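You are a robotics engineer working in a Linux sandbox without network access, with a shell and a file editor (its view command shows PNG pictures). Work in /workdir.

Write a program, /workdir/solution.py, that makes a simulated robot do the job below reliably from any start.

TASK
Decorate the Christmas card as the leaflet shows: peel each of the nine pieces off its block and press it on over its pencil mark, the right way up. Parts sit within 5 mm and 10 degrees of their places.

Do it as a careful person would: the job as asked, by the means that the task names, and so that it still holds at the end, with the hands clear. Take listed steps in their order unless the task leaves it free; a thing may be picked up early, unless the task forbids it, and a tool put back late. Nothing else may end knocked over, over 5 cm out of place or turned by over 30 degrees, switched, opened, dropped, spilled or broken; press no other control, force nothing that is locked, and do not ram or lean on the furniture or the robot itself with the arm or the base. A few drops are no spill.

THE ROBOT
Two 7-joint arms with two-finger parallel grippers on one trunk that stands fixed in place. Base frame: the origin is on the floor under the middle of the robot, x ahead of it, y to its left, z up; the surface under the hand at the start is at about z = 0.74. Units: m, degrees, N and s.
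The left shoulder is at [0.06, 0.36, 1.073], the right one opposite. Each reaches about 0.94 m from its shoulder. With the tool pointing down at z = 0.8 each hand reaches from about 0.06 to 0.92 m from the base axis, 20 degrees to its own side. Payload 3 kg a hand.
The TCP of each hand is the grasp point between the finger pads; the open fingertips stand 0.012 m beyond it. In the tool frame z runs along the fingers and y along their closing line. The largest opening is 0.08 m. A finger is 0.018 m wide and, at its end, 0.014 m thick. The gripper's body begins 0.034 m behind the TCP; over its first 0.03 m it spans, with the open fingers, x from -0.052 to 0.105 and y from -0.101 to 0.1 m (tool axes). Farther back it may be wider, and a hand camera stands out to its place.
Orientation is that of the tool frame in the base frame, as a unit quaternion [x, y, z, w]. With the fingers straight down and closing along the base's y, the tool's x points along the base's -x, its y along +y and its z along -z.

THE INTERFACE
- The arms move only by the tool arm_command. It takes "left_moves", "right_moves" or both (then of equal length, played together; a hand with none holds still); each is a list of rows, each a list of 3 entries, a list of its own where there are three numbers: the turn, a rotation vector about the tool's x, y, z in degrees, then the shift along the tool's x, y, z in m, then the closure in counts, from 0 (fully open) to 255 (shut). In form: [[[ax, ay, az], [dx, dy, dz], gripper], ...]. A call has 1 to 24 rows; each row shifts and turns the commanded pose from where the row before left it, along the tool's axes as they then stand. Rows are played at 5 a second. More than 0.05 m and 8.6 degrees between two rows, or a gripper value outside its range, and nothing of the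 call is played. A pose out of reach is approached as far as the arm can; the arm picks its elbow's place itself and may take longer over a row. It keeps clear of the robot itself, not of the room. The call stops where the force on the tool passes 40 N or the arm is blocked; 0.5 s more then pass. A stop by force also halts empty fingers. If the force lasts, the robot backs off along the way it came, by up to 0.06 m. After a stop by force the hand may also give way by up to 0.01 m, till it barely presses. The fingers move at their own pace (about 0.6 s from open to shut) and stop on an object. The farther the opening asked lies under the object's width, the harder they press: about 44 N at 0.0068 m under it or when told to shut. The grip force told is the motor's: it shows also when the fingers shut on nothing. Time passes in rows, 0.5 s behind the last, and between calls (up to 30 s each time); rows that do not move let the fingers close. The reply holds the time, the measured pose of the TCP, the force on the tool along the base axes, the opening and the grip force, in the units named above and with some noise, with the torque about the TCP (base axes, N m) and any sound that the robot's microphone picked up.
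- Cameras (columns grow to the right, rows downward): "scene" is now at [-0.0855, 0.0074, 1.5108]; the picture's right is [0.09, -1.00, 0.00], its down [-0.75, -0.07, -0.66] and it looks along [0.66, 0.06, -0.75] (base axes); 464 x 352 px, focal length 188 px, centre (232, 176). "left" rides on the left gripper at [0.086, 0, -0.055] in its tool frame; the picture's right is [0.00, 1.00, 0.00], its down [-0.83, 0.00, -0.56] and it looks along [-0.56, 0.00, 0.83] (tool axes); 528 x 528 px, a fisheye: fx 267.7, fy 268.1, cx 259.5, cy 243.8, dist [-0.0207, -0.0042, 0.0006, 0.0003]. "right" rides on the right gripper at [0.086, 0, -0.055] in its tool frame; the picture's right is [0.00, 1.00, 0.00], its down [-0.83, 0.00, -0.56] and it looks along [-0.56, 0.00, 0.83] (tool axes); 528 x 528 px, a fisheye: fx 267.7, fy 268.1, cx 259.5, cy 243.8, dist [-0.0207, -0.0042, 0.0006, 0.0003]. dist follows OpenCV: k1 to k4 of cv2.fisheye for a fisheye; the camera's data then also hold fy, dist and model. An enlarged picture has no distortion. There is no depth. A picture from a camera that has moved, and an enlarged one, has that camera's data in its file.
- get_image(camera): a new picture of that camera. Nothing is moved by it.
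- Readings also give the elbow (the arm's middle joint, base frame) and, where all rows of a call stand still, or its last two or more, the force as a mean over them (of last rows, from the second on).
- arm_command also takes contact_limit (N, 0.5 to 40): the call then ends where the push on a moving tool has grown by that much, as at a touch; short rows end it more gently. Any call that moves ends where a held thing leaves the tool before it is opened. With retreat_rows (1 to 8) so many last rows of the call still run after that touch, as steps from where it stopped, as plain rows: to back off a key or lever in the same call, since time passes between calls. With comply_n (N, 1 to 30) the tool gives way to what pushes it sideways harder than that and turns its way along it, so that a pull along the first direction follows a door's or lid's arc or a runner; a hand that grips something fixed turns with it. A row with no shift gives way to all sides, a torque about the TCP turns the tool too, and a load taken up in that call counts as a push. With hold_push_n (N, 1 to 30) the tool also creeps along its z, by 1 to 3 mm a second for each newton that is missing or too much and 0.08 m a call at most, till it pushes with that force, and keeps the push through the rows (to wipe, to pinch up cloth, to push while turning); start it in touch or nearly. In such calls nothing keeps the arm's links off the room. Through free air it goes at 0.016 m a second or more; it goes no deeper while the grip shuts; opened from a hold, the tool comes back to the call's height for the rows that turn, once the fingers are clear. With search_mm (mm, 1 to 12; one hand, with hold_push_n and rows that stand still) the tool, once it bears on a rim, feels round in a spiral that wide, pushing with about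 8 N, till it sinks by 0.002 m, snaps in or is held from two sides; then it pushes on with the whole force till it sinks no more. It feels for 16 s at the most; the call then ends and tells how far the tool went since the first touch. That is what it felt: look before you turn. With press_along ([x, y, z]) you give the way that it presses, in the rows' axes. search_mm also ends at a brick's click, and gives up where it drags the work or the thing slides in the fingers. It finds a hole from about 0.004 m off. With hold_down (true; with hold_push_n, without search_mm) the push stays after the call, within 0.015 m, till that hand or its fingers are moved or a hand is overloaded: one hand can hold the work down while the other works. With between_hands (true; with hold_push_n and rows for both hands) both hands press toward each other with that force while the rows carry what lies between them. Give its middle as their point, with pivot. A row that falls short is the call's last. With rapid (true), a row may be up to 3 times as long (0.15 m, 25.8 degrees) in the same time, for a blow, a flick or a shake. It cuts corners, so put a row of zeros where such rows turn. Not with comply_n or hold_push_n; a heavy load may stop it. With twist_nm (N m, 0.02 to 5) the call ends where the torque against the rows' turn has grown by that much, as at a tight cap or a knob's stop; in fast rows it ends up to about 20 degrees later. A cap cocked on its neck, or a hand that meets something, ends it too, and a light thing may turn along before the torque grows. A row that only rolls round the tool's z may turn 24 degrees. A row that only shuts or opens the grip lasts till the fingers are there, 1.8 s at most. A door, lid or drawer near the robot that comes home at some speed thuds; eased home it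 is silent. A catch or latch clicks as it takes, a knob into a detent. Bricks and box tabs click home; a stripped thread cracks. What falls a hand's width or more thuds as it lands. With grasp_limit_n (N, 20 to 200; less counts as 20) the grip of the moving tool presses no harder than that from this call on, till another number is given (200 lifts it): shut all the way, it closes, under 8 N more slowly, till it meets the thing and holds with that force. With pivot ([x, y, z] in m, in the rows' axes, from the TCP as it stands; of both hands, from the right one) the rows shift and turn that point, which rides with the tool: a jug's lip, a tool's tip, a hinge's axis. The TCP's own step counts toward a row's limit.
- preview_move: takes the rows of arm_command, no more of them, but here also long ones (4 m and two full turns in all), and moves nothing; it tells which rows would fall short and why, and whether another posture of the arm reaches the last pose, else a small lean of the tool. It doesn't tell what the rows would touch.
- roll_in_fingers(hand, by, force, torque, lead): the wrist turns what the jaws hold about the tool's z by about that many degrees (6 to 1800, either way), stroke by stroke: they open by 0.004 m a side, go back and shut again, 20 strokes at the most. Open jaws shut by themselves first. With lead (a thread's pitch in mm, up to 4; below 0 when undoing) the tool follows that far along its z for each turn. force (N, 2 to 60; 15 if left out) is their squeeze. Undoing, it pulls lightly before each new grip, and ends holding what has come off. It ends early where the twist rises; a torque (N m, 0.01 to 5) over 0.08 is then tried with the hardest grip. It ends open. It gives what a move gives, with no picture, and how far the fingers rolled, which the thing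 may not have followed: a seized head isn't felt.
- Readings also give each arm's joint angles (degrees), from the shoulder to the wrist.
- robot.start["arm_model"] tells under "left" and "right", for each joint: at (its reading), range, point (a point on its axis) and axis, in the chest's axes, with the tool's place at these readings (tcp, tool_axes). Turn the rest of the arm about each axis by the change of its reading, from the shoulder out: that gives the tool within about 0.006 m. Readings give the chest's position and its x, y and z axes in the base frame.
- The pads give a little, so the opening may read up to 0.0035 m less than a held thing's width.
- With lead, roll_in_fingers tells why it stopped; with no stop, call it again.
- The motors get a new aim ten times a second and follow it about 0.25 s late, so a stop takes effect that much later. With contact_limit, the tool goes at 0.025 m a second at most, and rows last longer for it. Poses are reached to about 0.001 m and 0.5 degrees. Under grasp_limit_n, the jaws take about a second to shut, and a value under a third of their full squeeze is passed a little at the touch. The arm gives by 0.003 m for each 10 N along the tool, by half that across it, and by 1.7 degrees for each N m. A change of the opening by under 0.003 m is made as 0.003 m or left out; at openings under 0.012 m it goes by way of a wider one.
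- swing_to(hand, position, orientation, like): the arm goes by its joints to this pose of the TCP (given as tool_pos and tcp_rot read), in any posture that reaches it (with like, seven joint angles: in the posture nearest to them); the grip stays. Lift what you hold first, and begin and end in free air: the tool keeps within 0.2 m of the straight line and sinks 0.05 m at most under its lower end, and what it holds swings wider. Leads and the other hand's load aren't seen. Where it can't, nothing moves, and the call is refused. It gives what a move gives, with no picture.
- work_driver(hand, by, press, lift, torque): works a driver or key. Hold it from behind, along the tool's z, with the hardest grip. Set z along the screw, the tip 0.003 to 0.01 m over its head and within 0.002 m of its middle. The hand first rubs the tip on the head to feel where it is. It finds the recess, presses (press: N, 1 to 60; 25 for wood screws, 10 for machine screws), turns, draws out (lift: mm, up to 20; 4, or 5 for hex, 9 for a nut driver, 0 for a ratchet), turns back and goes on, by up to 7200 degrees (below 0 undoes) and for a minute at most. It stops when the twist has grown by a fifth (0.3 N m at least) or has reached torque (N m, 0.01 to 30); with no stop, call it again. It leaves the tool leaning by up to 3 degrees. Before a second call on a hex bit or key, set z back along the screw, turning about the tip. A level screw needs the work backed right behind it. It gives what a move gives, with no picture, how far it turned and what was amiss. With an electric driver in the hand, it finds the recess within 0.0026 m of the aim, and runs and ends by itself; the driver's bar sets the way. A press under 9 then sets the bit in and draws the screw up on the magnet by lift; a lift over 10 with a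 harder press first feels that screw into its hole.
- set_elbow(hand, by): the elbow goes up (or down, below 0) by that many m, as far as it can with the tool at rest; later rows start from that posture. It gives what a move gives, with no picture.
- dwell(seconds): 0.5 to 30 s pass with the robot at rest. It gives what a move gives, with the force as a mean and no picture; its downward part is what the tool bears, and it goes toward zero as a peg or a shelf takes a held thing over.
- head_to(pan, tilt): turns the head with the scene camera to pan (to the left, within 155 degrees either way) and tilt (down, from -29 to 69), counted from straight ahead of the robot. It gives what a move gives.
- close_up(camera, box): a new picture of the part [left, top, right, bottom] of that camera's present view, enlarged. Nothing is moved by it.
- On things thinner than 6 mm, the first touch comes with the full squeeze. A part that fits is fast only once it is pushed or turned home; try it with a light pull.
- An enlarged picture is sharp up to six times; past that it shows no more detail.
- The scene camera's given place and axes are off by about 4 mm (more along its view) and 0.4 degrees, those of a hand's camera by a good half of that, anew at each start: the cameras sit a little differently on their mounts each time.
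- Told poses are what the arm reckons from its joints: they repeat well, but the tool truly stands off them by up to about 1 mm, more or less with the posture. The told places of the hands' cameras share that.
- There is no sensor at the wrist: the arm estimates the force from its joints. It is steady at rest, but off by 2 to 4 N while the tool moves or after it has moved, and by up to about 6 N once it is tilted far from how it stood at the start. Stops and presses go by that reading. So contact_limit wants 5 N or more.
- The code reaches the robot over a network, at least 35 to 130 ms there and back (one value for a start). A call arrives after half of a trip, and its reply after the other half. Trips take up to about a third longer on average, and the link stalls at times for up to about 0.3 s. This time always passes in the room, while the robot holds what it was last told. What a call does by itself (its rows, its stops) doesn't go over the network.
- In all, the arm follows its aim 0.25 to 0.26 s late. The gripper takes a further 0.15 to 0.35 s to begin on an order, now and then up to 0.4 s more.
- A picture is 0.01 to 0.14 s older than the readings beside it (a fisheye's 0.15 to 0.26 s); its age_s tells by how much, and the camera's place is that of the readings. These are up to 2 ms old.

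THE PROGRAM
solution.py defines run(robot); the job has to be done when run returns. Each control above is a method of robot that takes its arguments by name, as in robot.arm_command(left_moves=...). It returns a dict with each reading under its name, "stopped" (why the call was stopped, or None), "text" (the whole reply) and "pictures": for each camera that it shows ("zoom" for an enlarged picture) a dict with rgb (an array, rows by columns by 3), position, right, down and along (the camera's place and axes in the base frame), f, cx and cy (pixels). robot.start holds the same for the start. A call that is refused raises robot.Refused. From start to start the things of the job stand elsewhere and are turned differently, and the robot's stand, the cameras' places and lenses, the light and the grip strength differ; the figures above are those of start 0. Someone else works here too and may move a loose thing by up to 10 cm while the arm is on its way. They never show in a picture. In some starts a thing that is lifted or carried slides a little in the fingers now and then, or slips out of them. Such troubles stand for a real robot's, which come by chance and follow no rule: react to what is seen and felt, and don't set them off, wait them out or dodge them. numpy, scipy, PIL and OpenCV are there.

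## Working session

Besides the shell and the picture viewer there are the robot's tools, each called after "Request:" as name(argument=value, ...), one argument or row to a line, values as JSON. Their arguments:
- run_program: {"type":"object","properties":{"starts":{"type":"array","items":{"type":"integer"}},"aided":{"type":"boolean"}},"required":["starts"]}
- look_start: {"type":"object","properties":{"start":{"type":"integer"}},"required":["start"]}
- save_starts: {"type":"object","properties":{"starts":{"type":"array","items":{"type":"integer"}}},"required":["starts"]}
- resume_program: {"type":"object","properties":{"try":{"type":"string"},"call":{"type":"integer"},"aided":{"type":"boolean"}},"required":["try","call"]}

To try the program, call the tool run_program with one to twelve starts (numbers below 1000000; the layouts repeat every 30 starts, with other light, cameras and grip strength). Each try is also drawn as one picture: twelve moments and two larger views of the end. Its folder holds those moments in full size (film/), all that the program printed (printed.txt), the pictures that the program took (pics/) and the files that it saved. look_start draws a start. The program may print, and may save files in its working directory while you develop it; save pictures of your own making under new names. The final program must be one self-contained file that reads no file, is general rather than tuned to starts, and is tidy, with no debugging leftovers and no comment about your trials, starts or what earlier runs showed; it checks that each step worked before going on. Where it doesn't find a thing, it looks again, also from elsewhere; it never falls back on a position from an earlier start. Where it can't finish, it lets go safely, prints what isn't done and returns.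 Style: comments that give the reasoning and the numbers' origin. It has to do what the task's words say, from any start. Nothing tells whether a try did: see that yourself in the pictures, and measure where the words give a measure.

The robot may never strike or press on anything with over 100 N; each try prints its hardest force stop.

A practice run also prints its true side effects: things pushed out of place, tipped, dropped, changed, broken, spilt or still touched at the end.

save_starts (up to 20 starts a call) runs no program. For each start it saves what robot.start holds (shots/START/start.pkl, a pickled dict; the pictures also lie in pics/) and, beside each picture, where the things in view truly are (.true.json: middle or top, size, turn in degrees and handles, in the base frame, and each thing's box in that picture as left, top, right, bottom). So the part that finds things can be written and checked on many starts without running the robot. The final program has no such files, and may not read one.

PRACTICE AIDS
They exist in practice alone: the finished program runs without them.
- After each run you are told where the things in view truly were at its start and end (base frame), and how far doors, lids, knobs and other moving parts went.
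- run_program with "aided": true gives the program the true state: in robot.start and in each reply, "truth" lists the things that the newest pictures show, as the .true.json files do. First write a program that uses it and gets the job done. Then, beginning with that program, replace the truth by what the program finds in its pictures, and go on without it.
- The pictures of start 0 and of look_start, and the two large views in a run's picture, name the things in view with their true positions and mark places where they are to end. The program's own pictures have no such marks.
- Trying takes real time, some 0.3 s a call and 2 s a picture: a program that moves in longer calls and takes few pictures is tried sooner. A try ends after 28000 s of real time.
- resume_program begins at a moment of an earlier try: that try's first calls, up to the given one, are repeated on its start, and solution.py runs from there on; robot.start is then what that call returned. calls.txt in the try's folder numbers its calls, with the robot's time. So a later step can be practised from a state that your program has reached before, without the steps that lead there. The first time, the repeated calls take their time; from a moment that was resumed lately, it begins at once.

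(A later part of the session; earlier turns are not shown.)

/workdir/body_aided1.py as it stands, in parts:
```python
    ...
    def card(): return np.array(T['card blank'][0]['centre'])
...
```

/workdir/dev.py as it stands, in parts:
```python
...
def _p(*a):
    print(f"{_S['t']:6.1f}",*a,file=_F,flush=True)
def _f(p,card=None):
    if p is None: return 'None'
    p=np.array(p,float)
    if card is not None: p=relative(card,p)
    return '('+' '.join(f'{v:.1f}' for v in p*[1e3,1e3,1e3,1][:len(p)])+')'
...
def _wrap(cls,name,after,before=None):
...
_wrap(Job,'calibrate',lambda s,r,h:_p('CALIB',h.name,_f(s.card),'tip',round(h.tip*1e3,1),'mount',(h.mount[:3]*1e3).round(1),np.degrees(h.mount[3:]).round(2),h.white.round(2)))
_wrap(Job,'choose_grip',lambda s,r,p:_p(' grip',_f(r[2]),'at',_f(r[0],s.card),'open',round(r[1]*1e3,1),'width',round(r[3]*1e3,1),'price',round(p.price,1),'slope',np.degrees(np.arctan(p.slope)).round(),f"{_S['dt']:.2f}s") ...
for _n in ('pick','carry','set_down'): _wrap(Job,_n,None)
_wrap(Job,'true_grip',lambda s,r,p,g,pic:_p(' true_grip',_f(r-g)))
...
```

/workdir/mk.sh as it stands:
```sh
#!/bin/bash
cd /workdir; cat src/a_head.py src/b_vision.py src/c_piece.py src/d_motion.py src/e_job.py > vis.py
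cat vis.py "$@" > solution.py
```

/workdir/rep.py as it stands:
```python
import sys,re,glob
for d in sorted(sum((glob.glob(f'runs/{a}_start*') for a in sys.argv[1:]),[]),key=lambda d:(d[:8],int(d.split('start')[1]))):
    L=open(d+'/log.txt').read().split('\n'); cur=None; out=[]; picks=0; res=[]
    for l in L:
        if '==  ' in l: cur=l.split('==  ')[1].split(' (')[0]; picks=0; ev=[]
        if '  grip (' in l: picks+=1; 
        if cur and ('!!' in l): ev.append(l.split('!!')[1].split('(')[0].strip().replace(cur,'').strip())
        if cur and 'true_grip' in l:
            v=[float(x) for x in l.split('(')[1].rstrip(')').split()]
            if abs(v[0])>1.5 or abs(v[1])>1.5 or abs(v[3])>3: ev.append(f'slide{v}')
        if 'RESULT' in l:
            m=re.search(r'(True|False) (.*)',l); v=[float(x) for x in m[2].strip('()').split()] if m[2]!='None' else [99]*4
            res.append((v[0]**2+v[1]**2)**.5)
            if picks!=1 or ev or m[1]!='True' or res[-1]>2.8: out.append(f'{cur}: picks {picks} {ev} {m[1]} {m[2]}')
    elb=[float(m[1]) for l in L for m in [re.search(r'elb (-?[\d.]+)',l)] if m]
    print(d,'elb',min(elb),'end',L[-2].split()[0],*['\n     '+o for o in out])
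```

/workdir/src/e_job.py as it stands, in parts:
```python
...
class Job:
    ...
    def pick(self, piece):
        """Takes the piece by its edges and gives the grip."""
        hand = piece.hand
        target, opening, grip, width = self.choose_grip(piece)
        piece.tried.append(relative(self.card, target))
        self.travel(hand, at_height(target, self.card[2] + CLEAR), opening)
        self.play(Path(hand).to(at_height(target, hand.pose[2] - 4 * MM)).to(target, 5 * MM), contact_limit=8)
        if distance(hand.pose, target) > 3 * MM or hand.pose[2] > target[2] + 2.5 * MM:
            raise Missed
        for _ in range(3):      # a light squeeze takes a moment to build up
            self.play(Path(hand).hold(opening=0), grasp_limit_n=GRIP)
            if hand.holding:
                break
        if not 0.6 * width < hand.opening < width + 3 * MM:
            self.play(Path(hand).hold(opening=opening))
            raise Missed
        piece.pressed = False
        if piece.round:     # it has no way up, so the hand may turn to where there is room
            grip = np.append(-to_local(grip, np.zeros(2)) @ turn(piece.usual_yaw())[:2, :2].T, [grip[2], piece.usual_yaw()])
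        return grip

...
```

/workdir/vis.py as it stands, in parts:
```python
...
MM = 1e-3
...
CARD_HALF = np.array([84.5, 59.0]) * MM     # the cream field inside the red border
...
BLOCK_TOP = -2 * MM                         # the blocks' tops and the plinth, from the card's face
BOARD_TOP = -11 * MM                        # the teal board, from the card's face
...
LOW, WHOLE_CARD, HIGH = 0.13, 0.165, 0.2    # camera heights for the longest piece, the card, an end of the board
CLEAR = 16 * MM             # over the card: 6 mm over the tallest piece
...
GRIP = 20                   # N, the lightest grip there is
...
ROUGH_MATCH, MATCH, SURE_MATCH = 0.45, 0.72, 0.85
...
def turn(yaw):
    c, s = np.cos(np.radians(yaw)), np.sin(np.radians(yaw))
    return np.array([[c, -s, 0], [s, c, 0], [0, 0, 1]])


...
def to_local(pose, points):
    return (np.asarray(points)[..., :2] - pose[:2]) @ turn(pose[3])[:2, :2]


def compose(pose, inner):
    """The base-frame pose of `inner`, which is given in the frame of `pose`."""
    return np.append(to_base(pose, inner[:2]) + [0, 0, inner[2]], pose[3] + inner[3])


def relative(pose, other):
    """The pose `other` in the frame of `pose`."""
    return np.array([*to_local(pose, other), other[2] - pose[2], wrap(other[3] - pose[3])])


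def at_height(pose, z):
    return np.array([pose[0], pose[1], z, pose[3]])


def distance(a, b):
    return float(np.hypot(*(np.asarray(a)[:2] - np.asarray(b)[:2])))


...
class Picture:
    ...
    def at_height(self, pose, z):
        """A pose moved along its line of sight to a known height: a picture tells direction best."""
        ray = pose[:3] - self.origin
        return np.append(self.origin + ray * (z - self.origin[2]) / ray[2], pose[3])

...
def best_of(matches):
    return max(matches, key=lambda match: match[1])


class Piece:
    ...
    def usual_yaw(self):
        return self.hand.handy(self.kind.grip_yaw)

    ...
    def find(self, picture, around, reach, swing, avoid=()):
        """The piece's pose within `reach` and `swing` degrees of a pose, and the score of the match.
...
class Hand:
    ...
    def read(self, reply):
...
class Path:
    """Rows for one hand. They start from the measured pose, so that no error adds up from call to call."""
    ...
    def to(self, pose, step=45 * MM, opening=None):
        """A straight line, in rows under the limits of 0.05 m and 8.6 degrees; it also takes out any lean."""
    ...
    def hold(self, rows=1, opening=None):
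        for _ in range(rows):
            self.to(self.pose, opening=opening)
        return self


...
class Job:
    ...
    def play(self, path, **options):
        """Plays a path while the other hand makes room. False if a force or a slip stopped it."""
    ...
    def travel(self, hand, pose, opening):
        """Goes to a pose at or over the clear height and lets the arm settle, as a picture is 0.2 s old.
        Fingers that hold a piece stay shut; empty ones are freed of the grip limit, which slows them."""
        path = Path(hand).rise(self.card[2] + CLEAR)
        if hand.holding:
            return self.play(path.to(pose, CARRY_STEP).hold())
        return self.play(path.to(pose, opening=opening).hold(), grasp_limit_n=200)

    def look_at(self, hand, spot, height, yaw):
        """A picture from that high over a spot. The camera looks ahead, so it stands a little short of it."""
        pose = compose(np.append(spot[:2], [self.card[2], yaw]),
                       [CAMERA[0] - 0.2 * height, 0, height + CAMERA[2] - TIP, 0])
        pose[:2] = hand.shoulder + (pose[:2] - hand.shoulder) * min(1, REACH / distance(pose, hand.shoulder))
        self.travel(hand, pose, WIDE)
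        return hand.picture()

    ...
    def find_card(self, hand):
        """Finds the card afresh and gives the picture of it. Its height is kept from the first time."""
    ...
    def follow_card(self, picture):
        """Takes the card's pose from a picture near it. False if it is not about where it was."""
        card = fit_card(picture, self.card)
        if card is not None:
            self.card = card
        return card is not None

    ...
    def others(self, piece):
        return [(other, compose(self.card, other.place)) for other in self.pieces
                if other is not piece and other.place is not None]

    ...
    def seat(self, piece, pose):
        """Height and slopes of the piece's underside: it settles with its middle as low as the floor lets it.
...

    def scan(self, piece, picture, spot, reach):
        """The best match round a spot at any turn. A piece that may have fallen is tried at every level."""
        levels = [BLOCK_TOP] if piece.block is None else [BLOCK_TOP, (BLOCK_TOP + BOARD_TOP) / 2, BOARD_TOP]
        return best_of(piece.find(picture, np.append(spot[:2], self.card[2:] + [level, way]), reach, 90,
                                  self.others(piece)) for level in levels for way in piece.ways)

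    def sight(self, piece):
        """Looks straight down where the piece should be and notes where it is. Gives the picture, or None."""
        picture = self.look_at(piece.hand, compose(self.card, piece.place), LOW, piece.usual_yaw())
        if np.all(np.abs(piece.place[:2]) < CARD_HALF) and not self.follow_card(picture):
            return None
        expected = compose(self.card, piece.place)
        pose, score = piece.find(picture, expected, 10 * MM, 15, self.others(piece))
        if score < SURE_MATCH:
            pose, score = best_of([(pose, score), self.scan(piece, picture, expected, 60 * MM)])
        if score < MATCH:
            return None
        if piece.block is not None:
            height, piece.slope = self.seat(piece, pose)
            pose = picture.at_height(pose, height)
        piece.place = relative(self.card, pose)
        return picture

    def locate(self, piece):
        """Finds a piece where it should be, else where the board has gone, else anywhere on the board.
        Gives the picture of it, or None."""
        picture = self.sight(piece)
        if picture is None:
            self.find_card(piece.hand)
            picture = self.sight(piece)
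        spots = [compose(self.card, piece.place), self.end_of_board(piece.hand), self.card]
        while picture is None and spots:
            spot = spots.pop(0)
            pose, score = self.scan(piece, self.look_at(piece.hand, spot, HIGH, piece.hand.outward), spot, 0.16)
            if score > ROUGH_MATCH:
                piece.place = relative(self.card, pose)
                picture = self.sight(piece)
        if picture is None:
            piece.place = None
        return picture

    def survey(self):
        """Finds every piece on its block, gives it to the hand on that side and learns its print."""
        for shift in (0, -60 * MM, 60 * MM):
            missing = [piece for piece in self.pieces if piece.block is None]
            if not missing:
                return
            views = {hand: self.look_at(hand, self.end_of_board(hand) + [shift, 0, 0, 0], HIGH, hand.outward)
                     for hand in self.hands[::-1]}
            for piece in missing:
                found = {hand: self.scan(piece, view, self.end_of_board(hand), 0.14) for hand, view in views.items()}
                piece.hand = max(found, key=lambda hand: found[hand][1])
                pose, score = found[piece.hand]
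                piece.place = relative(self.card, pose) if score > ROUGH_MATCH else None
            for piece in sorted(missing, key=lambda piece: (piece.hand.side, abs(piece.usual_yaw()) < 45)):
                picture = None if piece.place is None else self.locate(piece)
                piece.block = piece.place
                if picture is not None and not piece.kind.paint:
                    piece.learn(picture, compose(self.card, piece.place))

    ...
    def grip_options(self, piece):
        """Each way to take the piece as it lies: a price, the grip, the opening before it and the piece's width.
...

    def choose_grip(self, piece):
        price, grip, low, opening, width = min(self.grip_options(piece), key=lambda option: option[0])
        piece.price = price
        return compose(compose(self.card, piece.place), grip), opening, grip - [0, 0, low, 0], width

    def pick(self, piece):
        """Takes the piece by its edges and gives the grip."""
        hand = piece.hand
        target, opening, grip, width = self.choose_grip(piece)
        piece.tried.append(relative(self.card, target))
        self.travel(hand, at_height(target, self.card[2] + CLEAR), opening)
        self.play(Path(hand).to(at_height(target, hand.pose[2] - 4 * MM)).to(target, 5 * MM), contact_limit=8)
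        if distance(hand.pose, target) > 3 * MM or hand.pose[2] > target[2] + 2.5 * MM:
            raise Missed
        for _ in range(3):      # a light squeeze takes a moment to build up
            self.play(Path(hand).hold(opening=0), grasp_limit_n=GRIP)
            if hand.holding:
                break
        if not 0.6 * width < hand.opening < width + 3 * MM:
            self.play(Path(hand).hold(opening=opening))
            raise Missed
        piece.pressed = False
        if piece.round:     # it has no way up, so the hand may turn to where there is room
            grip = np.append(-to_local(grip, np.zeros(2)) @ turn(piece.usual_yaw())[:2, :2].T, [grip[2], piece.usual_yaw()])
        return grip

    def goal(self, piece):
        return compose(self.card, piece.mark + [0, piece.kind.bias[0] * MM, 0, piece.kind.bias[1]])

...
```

```bash
cd /workdir; python - <<'EOF'
s=open('src/e_job.py').read()

a=s.index("    def scan(self"); b=s.index("    def locate(self")
s=s[:a]+'''    def scan(self, piece, picture, spot, reach):
        """The best match round a spot at any turn. A piece that may have fallen is tried at every level."""
        levels = [BLOCK_TOP, (BLOCK_TOP + BOARD_TOP) / 2, BOARD_TOP] if piece.tried else [BLOCK_TOP]
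        return best_of(piece.find(picture, np.append(spot[:2], self.card[2:] + [level, way]), reach, 90,
                                  self.others(piece)) for level in levels for way in piece.ways)

    def sight(self, piece):
        """Looks straight down where the piece should be and notes where it is. Gives the picture, or None."""
        picture = self.look_at(piece.hand, compose(self.card, piece.place), LOW, piece.usual_yaw())
        on_card = np.all(np.abs(piece.place[:2]) < CARD_HALF)
        if on_card and not self.follow_card(picture):
            return None
        expected = compose(self.card, piece.place)
        pose, score = piece.find(picture, expected, 10 * MM, 15, self.others(piece))
        if score < SURE_MATCH:
            pose, score = best_of([(pose, score), self.scan(piece, picture, expected, 60 * MM)])
        if score < MATCH:
            return None
        if not on_card and piece.block is not None and distance(pose, expected) > 5 * MM:
            self.find_card(piece.hand)      # it may be the whole board that has moved
        height, piece.slope = self.seat(piece, pose) if piece.tried else (self.card[2] + BLOCK_TOP, np.zeros(2))
        piece.place = relative(self.card, picture.at_height(pose, height))
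        if not piece.tried:
            piece.block = piece.place
        return picture

'''+s[b:]
s=s.replace('''                piece.block = piece.place
                if picture is not None and not piece.kind.paint:''','''                if picture is not None and not piece.kind.paint:''')

a=s.index("    def choose_grip"); b=s.index("    def goal(self")
s=s[:a]+'''    def pick(self, piece):
        """Takes the piece by its edges and gives the grip."""
        hand, (_, grip, low_edge, opening, width) = piece.hand, min(self.grip_options(piece), key=lambda way: way[0])
        piece.tried.append(compose(piece.place, grip))
        target = compose(self.card, piece.tried[-1])
        self.travel(hand, at_height(target, self.card[2] + CLEAR), opening)
        self.play(Path(hand).to(at_height(target, hand.pose[2] - 4 * MM)).to(target, 5 * MM), contact_limit=8)
        if distance(hand.pose, target) > 3 * MM or hand.pose[2] > target[2] + 2.5 * MM:
            raise Missed
        for _ in range(3):      # a light squeeze takes a moment to build up
            self.play(Path(hand).hold(opening=0), grasp_limit_n=GRIP)
            if hand.holding:
                break
        # A good grip reads within 1.5 mm of the width, or up to 7 mm less where the piece turns to fit it.
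        if not (hand.holding and -7 * MM < hand.opening - width < 3 * MM):
            self.play(Path(hand).hold(opening=opening))
            raise Missed
        piece.pressed = False
        if piece.round:     # it has no way up, so the hand may turn to where there is room
            grip = compose(np.array([0, 0, 0, piece.usual_yaw() - grip[3]]), grip)
        return grip - [0, 0, low_edge, 0]

'''+s[b:]
open('src/e_job.py','w').write(s)
s=open('dev.py').read()
import re
a=s.index("_wrap(Job,'choose_grip'"); b=s.index("for _n in")
s=s[:a]+'''_go=Job.grip_options
def _opts(s,p):
    o=list(_go(s,p)); r=min(o,key=lambda w:w[0])
    _p(' grip',_f(r[1]),'at',_f(compose(p.place,r[1])),'open',round(r[3]*1e3,1),'width',round(r[4]*1e3,1),'price',round(r[0],1),'slope',np.degrees(np.arctan(p.slope)).round())
    return o
Job.grip_options=_opts
'''+s[b:]
open('dev.py','w').write(s)
EOF
./mk.sh; python - <<'EOF'
from vis import *
g=np.array([0.002,0.004,0.0005,-45.]); u=90
print(compose(np.array([0, 0, 0, u - g[3]]), g), np.append(-to_local(g, np.zeros(2)) @ turn(u)[:2, :2].T, [g[2], u]))
EOF
sed -n '/def grip_options/,/def pick/p;/def route/,/def true_grip/p' src/e_job.py
```

```text
[-4.24264069e-03 -1.41421356e-03  5.00000000e-04  9.00000000e+01] [-4.24264069e-03 -1.41421356e-03  5.00000000e-04  9.00000000e+01]
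    def grip_options(self, piece):
        """Each way to take the piece as it lies: a price, the grip, the opening before it and the piece's width.

        On its block the usual grip is free. A piece that fell may lean on an edge or lie close to something,
        and then the floor keeps the fingers from getting down beside it. A price of 1 is a millimetre of that.
        """
        hand, rest = piece.hand, compose(self.card, piece.place)
        floor = self.floor(to_base(rest, grid(90 * MM, MM)), piece) - rest[2]
        rise, halfway = piece.kind.tip_rise * MM, rest[3] - piece.place[3] / 2
        for grip, contacts, width, price in piece.holds():
            # The wrist has to reach both the piece and its mark.
            off_middle = wrap(halfway + grip[3] - hand.mid_yaw)
            grip[3] = hand.mid_yaw + off_middle - halfway
            price += max(0, abs(off_middle) + abs(piece.place[3]) / 2 - 90) / 5
            pose, edges = compose(piece.place, grip), contacts @ piece.slope
            # Squeezed across a lean of over 10 degrees, a piece rolls over and its glue meets a finger.
            price += (np.ptp(edges) / width / 0.08) ** 2
            price += sum(distance(pose, old) < 6 * MM and abs(wrap(pose[3] - old[3], 180)) < 20 for old in piece.tried)
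            for play in (14, 8, 4):
                opening, wanted = width + play * MM, edges.min() + rise
                # Staying over all that lies between them, the fingers cannot shut on a block.
                highest = sample(floor, MM, under_fingers(grip, opening)[..., :2]).max()
                tips = max(wanted, highest + min(rise, 0.5 * MM))
                if opening <= WIDE:
                    yield (price + (14 - play) / 20 + ((tips - wanted) / MM) ** 2,
                           at_height(grip, tips), edges.min(), opening, width)

    def pick(self, piece):
    def route(self, piece, grip, hover):
        """The way that peels the piece off and takes it over its mark.

        It stays low, so that a piece that slips lands face up and close by. The twig travels end first over
        the large cone's block: broadside it would roll into a gap where no finger gets at its edges.
        """
        hand, over_mark = piece.hand, compose(self.goal(piece), grip) + hover
        path = Path(hand).height(hand.pose[2] + 4 * MM, 2 * MM).height(over_mark[2], 8 * MM)
        cone = self.pieces[LEAFLET.index(LARGE_CONE)].block
        if piece.kind is TWIG and cone is not None and distance(piece.place, piece.block) < 10 * MM:
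            for y in (piece.place[1], CARD_HALF[1] * hand.side):
                path.to(compose(compose(self.card, [cone[0], y, 0, hand.outward]), grip) + hover, CARRY_STEP)
        return path.to(over_mark, CARRY_STEP).hold()

    def carry(self, piece, grip):
        """Brings the piece over its mark and gives the picture there."""
        hand, start, hover = piece.hand, piece.hand.pose, [0, 0, CLEAR + np.ptp(piece.rim @ piece.slope), 0]
        self.play(self.route(piece, grip, hover))
        for _ in range(3):
            if not hand.holding:
                # A slip shows only once the fingers have closed some way, about 60 mm farther on.
                share = max(0, 1 - 60 * MM / max(distance(hand.pose, start), MM))
                piece.place = piece.place + np.append(share * relative(self.card, hand.pose)[:2]
                                                      - share * relative(self.card, start)[:2], [0, 0])
                raise Missed
            picture = hand.picture()
            if self.follow_card(picture) and distance(hand.pose, compose(self.goal(piece), grip)) < 10 * MM:
                return picture
            self.find_card(hand)
            self.travel(hand, compose(self.goal(piece), grip) + hover, 0)
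        raise Trouble(f"the {piece.kind.name} cannot be brought over its mark")

    def true_grip(self, piece, grip, picture):
```

```bash
cd /workdir; python - <<'EOF'
s=open('src/e_job.py').read()
s=s.replace('''        hand, (_, grip, low_edge, opening, width) = piece.hand, min(self.grip_options(piece), key=lambda way: way[0])
''','''        hand = piece.hand
        _, grip, low_edge, opening, width = min(self.grip_options(piece), key=lambda option: option[0])
''')
open('src/e_job.py','w').write(s)
EOF
./mk.sh dev.py
```

```text
(no output)
```

Request:
run_program(
  starts=[40,41,42,43,44,45,46,47,48,49,50,51],
  aided=true,
)

```text
start 40: the program ran to its end; ended at 244 s after 178 calls; force stops 0; side effects: none; picture: runs/037_start40/film.png
truly, at the start (base frame, m): fir twig middle [0.49, 0.225, 0.761], turned -90.0 degrees; holly garland middle [0.365, -0.175, 0.761], turned -90.0 degrees; large pine cone middle [0.52, 0.155, 0.761], turned -110.0 degrees; small pine cone middle [0.43, 0.155, 0.761], turned -65.0 degrees; greeting strip middle [0.43, -0.175, 0.761], turned -84.0 degrees; wired ribbon bow middle [0.36, 0.19, 0.764], turned -100.0 degrees; red jewel middle [0.505, -0.175, 0.762], turned -90.0 degrees; gold jewel middle [0.505, -0.13, 0.762], turned -90.0 degrees; red jewel middle [0.505, -0.22, 0.762], turned -90.0 degrees; leaflet middle [0.734, 0.011, 0.873], turned -83.0 degrees; card blank middle [0.46, 0.01, 0.76], turned -90.0 degrees; teal project board middle [0.45, 0.01, 0.751], turned -90.0 degrees
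truly, at the end (base frame, m): fir twig middle [0.49, 0.052, 0.763], turned -88.0 degrees; holly garland middle [0.393, 0.01, 0.763], turned -90.0 degrees; large pine cone middle [0.469, 0.006, 0.763], turned -90.0 degrees; small pine cone middle [0.522, 0.007, 0.763], turned -91.0 degrees; greeting strip middle [0.423, -0.014, 0.763], turned -90.0 degrees; wired ribbon bow middle [0.422, 0.047, 0.766], turned -89.0 degrees; red jewel middle [0.455, -0.034, 0.764], turned -90.0 degrees; gold jewel middle [0.49, -0.035, 0.764], turned -89.0 degrees; red jewel middle [0.52, -0.032, 0.764], turned -91.0 degrees; card blank middle [0.46, 0.01, 0.76], turned -90.0 degrees; teal project board middle [0.449, 0.01, 0.751], turned -90.0 degrees; leaflet middle [0.734, 0.011, 0.873], turned -83.0 degrees; folded red t-shirt middle [0.445, 0.705, 0.771], turned -89.0 degrees; folded red t-shirt middle [0.455, 0.709, 0.75], turned -91.0 degrees
All nine pieces are on their marks.

start 41: the program ran to its end; ended at 270 s after 182 calls; force stops 0; side effects: none; picture: runs/037_start41/film.png
truly, at the start (base frame, m): fir twig middle [0.64, 0.225, 0.761], turned -90.0 degrees; holly garland middle [0.515, -0.175, 0.761], turned -90.0 degrees; large pine cone middle [0.67, 0.155, 0.761], turned -110.0 degrees; small pine cone middle [0.58, 0.155, 0.761], turned -65.0 degrees; greeting strip middle [0.58, -0.175, 0.761], turned -84.0 degrees; wired ribbon bow middle [0.51, 0.19, 0.764], turned -100.0 degrees; red jewel middle [0.655, -0.175, 0.762], turned -90.0 degrees; gold jewel middle [0.655, -0.13, 0.762], turned -90.0 degrees; red jewel middle [0.655, -0.22, 0.762], turned -90.0 degrees; card blank middle [0.61, 0.01, 0.76], turned -90.0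 degrees; teal project board middle [0.6, 0.01, 0.751], turned -90.0 degrees; leaflet middle [0.901, 0.047, 0.873], turned -83.0 degrees
truly, at the end (base frame, m): fir twig middle [0.642, 0.052, 0.763], turned -88.0 degrees; holly garland middle [0.541, 0.01, 0.763], turned -90.0 degrees; large pine cone middle [0.619, 0.006, 0.763], turned -89.0 degrees; small pine cone middle [0.672, 0.009, 0.763], turned -91.0 degrees; greeting strip middle [0.575, -0.012, 0.763], turned -90.0 degrees; wired ribbon bow middle [0.573, 0.047, 0.766], turned -90.0 degrees; red jewel middle [0.607, -0.033, 0.764], turned -90.0 degrees; gold jewel middle [0.64, -0.035, 0.764], turned -90.0 degrees; red jewel middle [0.672, -0.033, 0.764], turned -90.0 degrees; card blank middle [0.611, 0.011, 0.76], turned -90.0 degrees; teal project board middle [0.601, 0.01, 0.751], turned -90.0 degrees; leaflet middle [0.901, 0.047, 0.873], turned -83.0 degrees; folded red t-shirt middle [0.595, 0.706, 0.771], turned -89.0 degrees; folded red t-shirt middle [0.605, 0.71, 0.75], turned -91.0 degrees
All nine pieces are on their marks.

start 42: the program ran to its end; ended at 254 s after 176 calls; force stops 0; side effects: none; picture: runs/037_start42/film.png
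truly, at the start (base frame, m): fir twig middle [0.64, 0.275, 0.761], turned -90.0 degrees; holly garland middle [0.515, -0.125, 0.761], turned -90.0 degrees; large pine cone middle [0.67, 0.205, 0.761], turned -110.0 degrees; small pine cone middle [0.58, 0.205, 0.761], turned -65.0 degrees; greeting strip middle [0.58, -0.125, 0.761], turned -84.0 degrees; wired ribbon bow middle [0.51, 0.24, 0.764], turned -100.0 degrees; red jewel middle [0.655, -0.125, 0.762], turned -90.0 degrees; gold jewel middle [0.655, -0.08, 0.762], turned -90.0 degrees; red jewel middle [0.655, -0.17, 0.762], turned -90.0 degrees; card blank middle [0.61, 0.06, 0.76], turned -90.0 degrees; teal project board middle [0.6, 0.06, 0.751], turned -90.0 degrees
truly, at the end (base frame, m): fir twig middle [0.64, 0.101, 0.763], turned -88.0 degrees; holly garland middle [0.542, 0.06, 0.763], turned -90.0 degrees; large pine cone middle [0.619, 0.056, 0.763], turned -90.0 degrees; small pine cone middle [0.671, 0.057, 0.763], turned -90.0 degrees; greeting strip middle [0.574, 0.035, 0.763], turned -91.0 degrees; wired ribbon bow middle [0.572, 0.096, 0.766], turned -92.0 degrees; red jewel middle [0.608, 0.017, 0.764], turned -90.0 degrees; gold jewel middle [0.642, 0.014, 0.764], turned -90.0 degrees; red jewel middle [0.673, 0.018, 0.764], turned -91.0 degrees; card blank middle [0.61, 0.06, 0.76], turned -90.0 degrees; teal project board middle [0.6, 0.06, 0.751], turned -90.0 degrees; leaflet middle [0.897, 0.037, 0.873], turned -91.0 degrees; folded red t-shirt middle [0.595, 0.756, 0.771], turned -89.0 degrees; folded red t-shirt middle [0.605, 0.76, 0.75], turned -91.0 degrees
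All nine pieces are on their marks.

start 43: the program ran to its end; ended at 246 s after 174 calls; force stops 0; side effects: none; picture: runs/037_start43/film.png
truly, at the start (base frame, m): fir twig middle [0.54, 0.275, 0.761], turned -90.0 degrees; holly garland middle [0.415, -0.125, 0.761], turned -90.0 degrees; large pine cone middle [0.57, 0.205, 0.761], turned -110.0 degrees; small pine cone middle [0.48, 0.205, 0.761], turned -65.0 degrees; greeting strip middle [0.48, -0.125, 0.761], turned -84.0 degrees; wired ribbon bow middle [0.41, 0.24, 0.764], turned -100.0 degrees; red jewel middle [0.555, -0.125, 0.762], turned -90.0 degrees; gold jewel middle [0.555, -0.08, 0.762], turned -90.0 degrees; red jewel middle [0.555, -0.17, 0.762], turned -90.0 degrees; card blank middle [0.51, 0.06, 0.76], turned -90.0 degrees; teal project board middle [0.5, 0.06, 0.751], turned -90.0 degrees; leaflet middle [0.789, 0.082, 0.873], turned -93.0 degrees
truly, at the end (base frame, m): fir twig middle [0.54, 0.101, 0.763], turned -88.0 degrees; holly garland middle [0.441, 0.062, 0.763], turned -90.0 degrees; large pine cone middle [0.519, 0.056, 0.763], turned -90.0 degrees; small pine cone middle [0.571, 0.057, 0.763], turned -91.0 degrees; greeting strip middle [0.473, 0.036, 0.763], turned -90.0 degrees; wired ribbon bow middle [0.472, 0.097, 0.766], turned -91.0 degrees; red jewel middle [0.506, 0.017, 0.764], turned -90.0 degrees; gold jewel middle [0.54, 0.015, 0.764], turned -90.0 degrees; red jewel middle [0.571, 0.017, 0.764], turned -90.0 degrees; card blank middle [0.51, 0.06, 0.76], turned -90.0 degrees; teal project board middle [0.5, 0.06, 0.751], turned -90.0 degrees; leaflet middle [0.789, 0.082, 0.873], turned -93.0 degrees; folded red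 t-shirt middle [0.495, 0.756, 0.771], turned -89.0 degrees; folded red t-shirt middle [0.505, 0.76, 0.75], turned -91.0 degrees
All nine pieces are on their marks.

start 44: the program ran to its end; ended at 241 s after 175 calls; force stops 0; side effects: none; picture: runs/037_start44/film.png
truly, at the start (base frame, m): fir twig middle [0.54, 0.125, 0.761], turned -90.0 degrees; holly garland middle [0.415, -0.275, 0.761], turned -90.0 degrees; large pine cone middle [0.57, 0.055, 0.761], turned -110.0 degrees; small pine cone middle [0.48, 0.055, 0.761], turned -65.0 degrees; greeting strip middle [0.48, -0.275, 0.761], turned -84.0 degrees; wired ribbon bow middle [0.41, 0.09, 0.764], turned -100.0 degrees; red jewel middle [0.555, -0.275, 0.762], turned -90.0 degrees; red jewel middle [0.555, -0.32, 0.762], turned -90.0 degrees; card blank middle [0.51, -0.09, 0.76], turned -90.0 degrees; teal project board middle [0.5, -0.09, 0.751], turned -90.0 degrees
truly, at the end (base frame, m): fir twig middle [0.542, -0.048, 0.763], turned -88.0 degrees; holly garland middle [0.443, -0.088, 0.763], turned -90.0 degrees; large pine cone middle [0.519, -0.095, 0.763], turned -89.0 degrees; small pine cone middle [0.572, -0.093, 0.763], turned -90.0 degrees; greeting strip middle [0.474, -0.113, 0.763], turned -90.0 degrees; wired ribbon bow middle [0.473, -0.053, 0.766], turned -89.0 degrees; red jewel middle [0.507, -0.134, 0.764], turned -90.0 degrees; gold jewel middle [0.54, -0.134, 0.764], turned -89.0 degrees; red jewel middle [0.571, -0.132, 0.764], turned -90.0 degrees; card blank middle [0.511, -0.089, 0.76], turned -90.0 degrees; teal project board middle [0.5, -0.09, 0.751], turned -90.0 degrees; leaflet middle [0.788, -0.089, 0.873], turned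 -98.0 degrees; folded red t-shirt middle [0.495, 0.606, 0.771], turned -89.0 degrees; folded red t-shirt middle [0.505, 0.61, 0.75], turned -91.0 degrees
All nine pieces are on their marks.

start 45: the program ran to its end; ended at 251 s after 174 calls; force stops 0; side effects: none; picture: runs/037_start45/film.png
truly, at the start (base frame, m): fir twig middle [0.49, 0.275, 0.761], turned -90.0 degrees; holly garland middle [0.365, -0.125, 0.761], turned -90.0 degrees; large pine cone middle [0.52, 0.205, 0.761], turned -110.0 degrees; small pine cone middle [0.43, 0.205, 0.761], turned -65.0 degrees; greeting strip middle [0.43, -0.125, 0.761], turned -84.0 degrees; wired ribbon bow middle [0.36, 0.24, 0.764], turned -100.0 degrees; red jewel middle [0.505, -0.125, 0.762], turned -90.0 degrees; gold jewel middle [0.505, -0.08, 0.762], turned -90.0 degrees; red jewel middle [0.505, -0.17, 0.762], turned -90.0 degrees; leaflet middle [0.743, 0.117, 0.873], turned -98.0 degrees; card blank middle [0.46, 0.06, 0.76], turned -90.0 degrees; teal project board middle [0.45, 0.06, 0.751], turned -90.0 degrees
truly, at the end (base frame, m): fir twig middle [0.49, 0.102, 0.763], turned -88.0 degrees; holly garland middle [0.391, 0.06, 0.763], turned -90.0 degrees; large pine cone middle [0.467, 0.056, 0.763], turned -89.0 degrees; small pine cone middle [0.519, 0.058, 0.763], turned -89.0 degrees; greeting strip middle [0.423, 0.037, 0.763], turned -90.0 degrees; wired ribbon bow middle [0.421, 0.097, 0.766], turned -92.0 degrees; red jewel middle [0.455, 0.017, 0.764], turned -91.0 degrees; gold jewel middle [0.488, 0.016, 0.764], turned -90.0 degrees; red jewel middle [0.518, 0.019, 0.764], turned -89.0 degrees; card blank middle [0.459, 0.061, 0.76],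 turned -90.0 degrees; leaflet middle [0.743, 0.117, 0.873], turned -98.0 degrees; teal project board middle [0.449, 0.061, 0.751], turned -90.0 degrees; folded red t-shirt middle [0.445, 0.755, 0.771], turned -89.0 degrees; folded red t-shirt middle [0.455, 0.759, 0.75], turned -91.0 degrees
All nine pieces are on their marks.

start 46: the program ran to its end; ended at 243 s after 174 calls; force stops 0; side effects: none; picture: runs/037_start46/film.png
truly, at the start (base frame, m): fir twig middle [0.64, 0.275, 0.761], turned -90.0 degrees; holly garland middle [0.515, -0.125, 0.761], turned -90.0 degrees; large pine cone middle [0.67, 0.205, 0.761], turned -110.0 degrees; small pine cone middle [0.58, 0.205, 0.761], turned -65.0 degrees; greeting strip middle [0.58, -0.125, 0.761], turned -84.0 degrees; wired ribbon bow middle [0.51, 0.24, 0.764], turned -100.0 degrees; red jewel middle [0.655, -0.125, 0.762], turned -90.0 degrees; gold jewel middle [0.655, -0.08, 0.762], turned -90.0 degrees; red jewel middle [0.655, -0.17, 0.762], turned -90.0 degrees; card blank middle [0.61, 0.06, 0.76], turned -90.0 degrees; teal project board middle [0.6, 0.06, 0.751], turned -90.0 degrees; leaflet middle [0.877, 0.096, 0.873], turned -86.0 degrees
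truly, at the end (base frame, m): fir twig middle [0.639, 0.102, 0.763], turned -88.0 degrees; holly garland middle [0.541, 0.061, 0.763], turned -90.0 degrees; large pine cone middle [0.617, 0.055, 0.763], turned -89.0 degrees; small pine cone middle [0.671, 0.056, 0.763], turned -90.0 degrees; greeting strip middle [0.57, 0.038, 0.763], turned -92.0 degrees; wired ribbon bow middle [0.571, 0.096, 0.766], turned -92.0 degrees; red jewel middle [0.669, 0.019, 0.764], turned -90.0 degrees; gold jewel middle [0.638, 0.016, 0.764], turned -91.0 degrees; red jewel middle [0.604, 0.018, 0.764], turned -90.0 degrees; card blank middle [0.609, 0.061, 0.76], turned -90.0 degrees; teal project board middle [0.6, 0.06, 0.751], turned -90.0 degrees; leaflet middle [0.877, 0.096, 0.873], turned -86.0 degrees; folded red t-shirt middle [0.595, 0.756, 0.771], turned -89.0 degrees; folded red t-shirt middle [0.605, 0.76, 0.75], turned -91.0 degrees
All nine pieces are on their marks.

start 47: the program ran to its end; ended at 255 s after 174 calls; force stops 0; side effects: none; picture: runs/037_start47/film.png
truly, at the start (base frame, m): fir twig middle [0.49, 0.225, 0.761], turned -90.0 degrees; holly garland middle [0.365, -0.175, 0.761], turned -90.0 degrees; large pine cone middle [0.52, 0.155, 0.761], turned -110.0 degrees; small pine cone middle [0.43, 0.155, 0.761], turned -65.0 degrees; greeting strip middle [0.43, -0.175, 0.761], turned -84.0 degrees; wired ribbon bow middle [0.36, 0.19, 0.764], turned -100.0 degrees; red jewel middle [0.505, -0.175, 0.762], turned -90.0 degrees; gold jewel middle [0.505, -0.13, 0.762], turned -90.0 degrees; red jewel middle [0.505, -0.22, 0.762], turned -90.0 degrees; card blank middle [0.46, 0.01, 0.76], turned -90.0 degrees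; leaflet middle [0.755, 0.062, 0.873], turned -85.0 degrees; teal project board middle [0.45, 0.01, 0.751], turned -90.0 degrees
truly, at the end (base frame, m): fir twig middle [0.491, 0.051, 0.763], turned -88.0 degrees; holly garland middle [0.393, 0.009, 0.763], turned -90.0 degrees; large pine cone middle [0.47, 0.006, 0.763], turned -90.0 degrees; small pine cone middle [0.523, 0.007, 0.763], turned -89.0 degrees; greeting strip middle [0.426, -0.014, 0.763], turned -89.0 degrees; wired ribbon bow middle [0.424, 0.046, 0.766], turned -92.0 degrees; red jewel middle [0.459, -0.034, 0.764], turned -90.0 degrees; gold jewel middle [0.493, -0.035, 0.764], turned -90.0 degrees; red jewel middle [0.526, -0.032, 0.764], turned -89.0 degrees; card blank middle [0.462, 0.01, 0.76], turned -90.0 degrees; teal project board middle [0.452, 0.01, 0.751], turned -90.0 degrees; leaflet middle [0.755, 0.062, 0.873], turned -85.0 degrees; folded red t-shirt middle [0.445, 0.705, 0.771], turned -89.0 degrees; folded red t-shirt middle [0.455, 0.709, 0.75], turned -91.0 degrees
All nine pieces are on their marks.

start 48: the program ran to its end; ended at 243 s after 174 calls; force stops 0; side effects: none; picture: runs/037_start48/film.png
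truly, at the start (base frame, m): fir twig middle [0.64, 0.275, 0.761], turned -90.0 degrees; holly garland middle [0.515, -0.125, 0.761], turned -90.0 degrees; large pine cone middle [0.67, 0.205, 0.761], turned -110.0 degrees; small pine cone middle [0.58, 0.205, 0.761], turned -65.0 degrees; greeting strip middle [0.58, -0.125, 0.761], turned -84.0 degrees; wired ribbon bow middle [0.51, 0.24, 0.764], turned -100.0 degrees; red jewel middle [0.655, -0.125, 0.762], turned -90.0 degrees; gold jewel middle [0.655, -0.08, 0.762], turned -90.0 degrees; red jewel middle [0.655, -0.17, 0.762], turned -90.0 degrees; card blank middle [0.61, 0.06, 0.76], turned -90.0 degrees; teal project board middle [0.6, 0.06, 0.751], turned -90.0 degrees; leaflet middle [0.889, 0.04, 0.873], turned -96.0 degrees
truly, at the end (base frame, m): fir twig middle [0.639, 0.102, 0.763], turned -88.0 degrees; holly garland middle [0.542, 0.062, 0.763], turned -90.0 degrees; large pine cone middle [0.617, 0.055, 0.763], turned -90.0 degrees; small pine cone middle [0.671, 0.058, 0.763], turned -90.0 degrees; greeting strip middle [0.573, 0.037, 0.763], turned -90.0 degrees; wired ribbon bow middle [0.572, 0.097, 0.766], turned -89.0 degrees; red jewel middle [0.605, 0.017, 0.764], turned -91.0 degrees; gold jewel middle [0.639, 0.016, 0.764], turned -90.0 degrees; red jewel middle [0.669, 0.02, 0.764], turned -90.0 degrees; card blank middle [0.61, 0.061, 0.76], turned -90.0 degrees; teal project board middle [0.599, 0.061, 0.751], turned -90.0 degrees; leaflet middle [0.889, 0.04, 0.873], turned -96.0 degrees; folded red t-shirt middle [0.595, 0.756, 0.771], turned -89.0 degrees; folded red t-shirt middle [0.605, 0.76, 0.75], turned -91.0 degrees
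All nine pieces are on their marks.

start 49: the program ran to its end; ended at 240 s after 174 calls; force stops 0; side effects: none; picture: runs/037_start49/film.png
truly, at the start (base frame, m): fir twig middle [0.59, 0.125, 0.761], turned -90.0 degrees; holly garland middle [0.465, -0.275, 0.761], turned -90.0 degrees; large pine cone middle [0.62, 0.055, 0.761], turned -110.0 degrees; small pine cone middle [0.53, 0.055, 0.761], turned -65.0 degrees; greeting strip middle [0.53, -0.275, 0.761], turned -84.0 degrees; wired ribbon bow middle [0.46, 0.09, 0.764], turned -100.0 degrees; red jewel middle [0.605, -0.275, 0.762], turned -90.0 degrees; gold jewel middle [0.605, -0.23, 0.762], turned -90.0 degrees; red jewel middle [0.605, -0.32, 0.762], turned -90.0 degrees; card blank middle [0.56, -0.09, 0.76], turned -90.0 degrees; teal project board middle [0.55, -0.09, 0.751], turned -90.0 degrees; leaflet middle [0.848, -0.065, 0.873], turned -83.0 degrees
truly, at the end (base frame, m): fir twig middle [0.59, -0.048, 0.763], turned -88.0 degrees; holly garland middle [0.492, -0.091, 0.763], turned -90.0 degrees; large pine cone middle [0.569, -0.093, 0.763], turned -90.0 degrees; small pine cone middle [0.622, -0.093, 0.763], turned -91.0 degrees; greeting strip middle [0.523, -0.113, 0.763], turned -91.0 degrees; wired ribbon bow middle [0.522, -0.054, 0.766], turned -90.0 degrees; red jewel middle [0.556, -0.133, 0.764], turned -90.0 degrees; gold jewel middle [0.589, -0.134, 0.764], turned -90.0 degrees; red jewel middle [0.62, -0.133, 0.764], turned -90.0 degrees; card blank middle [0.561, -0.089, 0.76], turned -90.0 degrees; teal project board middle [0.55, -0.09, 0.751], turned -90.0 degrees; leaflet middle [0.848, -0.065, 0.873], turned -83.0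 degrees; folded red t-shirt middle [0.545, 0.606, 0.771], turned -89.0 degrees; folded red t-shirt middle [0.555, 0.61, 0.75], turned -91.0 degrees
All nine pieces are on their marks.

start 50: the program ran to its end; ended at 248 s after 181 calls; force stops 0; side effects: none; picture: runs/037_start50/film.png
truly, at the start (base frame, m): fir twig middle [0.64, 0.275, 0.761], turned -90.0 degrees; holly garland middle [0.515, -0.125, 0.761], turned -90.0 degrees; large pine cone middle [0.67, 0.205, 0.761], turned -110.0 degrees; small pine cone middle [0.58, 0.205, 0.761], turned -65.0 degrees; greeting strip middle [0.58, -0.125, 0.761], turned -84.0 degrees; wired ribbon bow middle [0.51, 0.24, 0.764], turned -100.0 degrees; red jewel middle [0.655, -0.125, 0.762], turned -90.0 degrees; gold jewel middle [0.655, -0.08, 0.762], turned -90.0 degrees; red jewel middle [0.655, -0.17, 0.762], turned -90.0 degrees; card blank middle [0.61, 0.06, 0.76], turned -90.0 degrees; teal project board middle [0.6, 0.06, 0.751], turned -90.0 degrees
truly, at the end (base frame, m): fir twig middle [0.641, 0.102, 0.763], turned -88.0 degrees; holly garland middle [0.539, 0.062, 0.763], turned -90.0 degrees; large pine cone middle [0.618, 0.055, 0.763], turned -90.0 degrees; small pine cone middle [0.67, 0.057, 0.763], turned -91.0 degrees; greeting strip middle [0.574, 0.037, 0.763], turned -90.0 degrees; wired ribbon bow middle [0.573, 0.097, 0.766], turned -89.0 degrees; red jewel middle [0.605, 0.018, 0.764], turned -91.0 degrees; gold jewel middle [0.64, 0.016, 0.764], turned -90.0 degrees; red jewel middle [0.671, 0.018, 0.764], turned -89.0 degrees; card blank middle [0.611, 0.061, 0.76], turned -90.0 degrees; teal project board middle [0.6, 0.06, 0.751],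 turned -90.0 degrees; leaflet middle [0.901, 0.08, 0.873], turned -97.0 degrees; folded red t-shirt middle [0.595, 0.756, 0.771], turned -89.0 degrees; folded red t-shirt middle [0.605, 0.76, 0.75], turned -91.0 degrees
All nine pieces are on their marks.

start 51: the program ran to its end; ended at 244 s after 180 calls; force stops 0; side effects: none; picture: runs/037_start51/film.png
truly, at the start (base frame, m): fir twig middle [0.54, 0.225, 0.761], turned -90.0 degrees; holly garland middle [0.415, -0.175, 0.761], turned -90.0 degrees; large pine cone middle [0.57, 0.155, 0.761], turned -110.0 degrees; small pine cone middle [0.48, 0.155, 0.761], turned -65.0 degrees; greeting strip middle [0.48, -0.175, 0.761], turned -84.0 degrees; wired ribbon bow middle [0.41, 0.19, 0.764], turned -100.0 degrees; red jewel middle [0.555, -0.175, 0.762], turned -90.0 degrees; gold jewel middle [0.555, -0.13, 0.762], turned -90.0 degrees; red jewel middle [0.555, -0.22, 0.762], turned -90.0 degrees; leaflet middle [0.781, 0.024, 0.873], turned -97.0 degrees; card blank middle [0.51, 0.01, 0.76], turned -90.0 degrees; teal project board middle [0.5, 0.01, 0.751], turned -90.0 degrees
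truly, at the end (base frame, m): fir twig middle [0.542, 0.051, 0.763], turned -88.0 degrees; holly garland middle [0.443, 0.01, 0.763], turned -90.0 degrees; large pine cone middle [0.519, 0.007, 0.763], turned -89.0 degrees; small pine cone middle [0.571, 0.008, 0.763], turned -90.0 degrees; greeting strip middle [0.474, -0.013, 0.763], turned -90.0 degrees; wired ribbon bow middle [0.473, 0.046, 0.766], turned -92.0 degrees; red jewel middle [0.508, -0.033, 0.764], turned -91.0 degrees; gold jewel middle [0.541, -0.035, 0.764], turned -77.0 degrees; red jewel middle [0.573, -0.032, 0.764], turned -89.0 degrees; card blank middle [0.511, 0.011, 0.76], turned -90.0 degrees; teal project board middle [0.5, 0.01, 0.751], turned -90.0 degrees; leaflet middle [0.781, 0.024, 0.873], turned -97.0 degrees; folded red t-shirt middle [0.495, 0.706, 0.771], turned -89.0 degrees; folded red t-shirt middle [0.505, 0.71, 0.75], turned -91.0 degrees
All nine pieces are on their marks.
```

```bash
cd /workdir; python rep.py 037; python err.py 037
```

```text
runs/037_start40 elb -0.38 end 243.8
runs/037_start41 elb -0.39 end 269.7 
     large pine cone: picks 1 ['slide[0.1, 0.5, 0.0, 9.8]'] True (-0.1 0.2 0.0 0.3) 
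     small pine cone: picks 2 ['MISSED carry', 'slide[0.5, 1.7, 0.0, 1.5]'] True (-0.6 0.5 0.0 0.1)
runs/037_start42 elb -0.44 end 253.7
runs/037_start43 elb -0.42 end 246.2 
     fir twig: picks 1 ['slide[1.6, 0.3, 0.0, -0.1]'] True (0.9 0.4 0.0 2.4) 
     ribbon bow: picks 1 ['slide[2.0, -0.1, 0.0, -0.8]'] True (0.7 0.2 0.0 -0.7)
runs/037_start44 elb -0.3 end 241.2 
     ribbon bow: picks 1 ['slide[1.8, -0.2, 0.0, 0.3]'] True (1.1 0.1 0.0 0.6)
runs/037_start45 elb -0.41 end 251.3 
     holly garland: picks 1 ['slide[0.5, -1.6, 0.0, -0.1]'] True (0.1 -1.4 0.0 0.1) 
     large pine cone: picks 1 ['slide[-0.3, -2.2, 0.0, -0.0]'] True (-0.0 -0.5 0.0 0.4)
runs/037_start46 elb -0.43 end 243.1 
     large pine cone: picks 1 ['slide[-0.3, -1.7, 0.0, 0.2]'] True (-0.3 -1.9 0.0 0.7)
runs/037_start47 elb -0.38 end 254.6 
     ribbon bow: picks 1 ['slide[2.0, -0.9, 0.0, -2.4]'] True (1.3 -0.0 0.0 -2.4)
runs/037_start48 elb -0.43 end 242.9 
     large pine cone: picks 1 ['slide[-0.5, -1.8, 0.0, -0.1]'] True (0.1 -1.3 0.0 0.4)
runs/037_start49 elb -0.31 end 240.0
runs/037_start50 elb -0.44 end 247.5 
     holly garland: picks 1 ['slide[0.5, 1.8, 0.0, -0.3]'] True (-3.0 1.6 0.0 -0.2) 
     ribbon bow: picks 1 ['slide[1.8, 0.8, 0.0, 0.5]'] True (0.4 0.2 0.0 0.0)
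runs/037_start51 elb -0.37 end 244.3 
     fir twig: picks 1 ['slide[2.2, 0.2, 0.0, 0.2]'] True (1.8 0.5 0.0 2.0) 
     gold jewel: picks 2 ['MISSED carry'] True (0.3 -0.5 0.0 0.0)
fir twig         12 meas-true mean [ 0.1 -0.   0.1] sd [0.3 0.4 0.3] | true mean [0.4 0.9 2.1] sd [1.  0.3 0.3] max 2.2 3.0
holly garland    12 meas-true mean [ 0.2  0.1 -0. ] sd [0.4 0.5 0.2] | true mean [-0.6 -0.1  0. ] sd [1.2 1.  0. ] max 3.2 0.0
large pine cone  12 meas-true mean [ 0.   0.1 -0.2] sd [0.5 0.5 0.4] | true mean [ 0.2 -0.6  0.5] sd [0.8 1.  0.5] max 2.2 1.0
small pine cone  12 meas-true mean [ 0.3 -0.1  0.3] sd [0.5 0.3 0.7] | true mean [-0.2 -1.2 -0.3] sd [0.8 0.8 0.6] max 2.2 1.0
greeting strip   12 meas-true mean [-0.   0.2 -0.2] sd [0.5 0.5 0.6] | true mean [ 0.2 -0.1  0.1] sd [0.7 0.9 0.6] max 1.4 1.0
ribbon bow       12 meas-true mean [ 0.7  0.1 -0.4] sd [0.4 0.5 0.4] | true mean [-0.2 -0.3 -0.5] sd [0.4 0.6 1.4] max 2.2 2.0
red jewel        24 meas-true mean [ 0.4 -0.   0. ] sd [0.5 0.4 0.7] | true mean [-0.8 -0.6 -0. ] sd [1.3 0.7 0.7] max 3.6 1.0
gold jewel       12 meas-true mean [ 0.3 -0.  -1.2] sd [0.4 0.4 3.6] | true mean [-0.4 -0.2  1.2] sd [0.9 0.6 3.6] max 2.0 13.0
[0.5 0.  0.8 0. ]
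```

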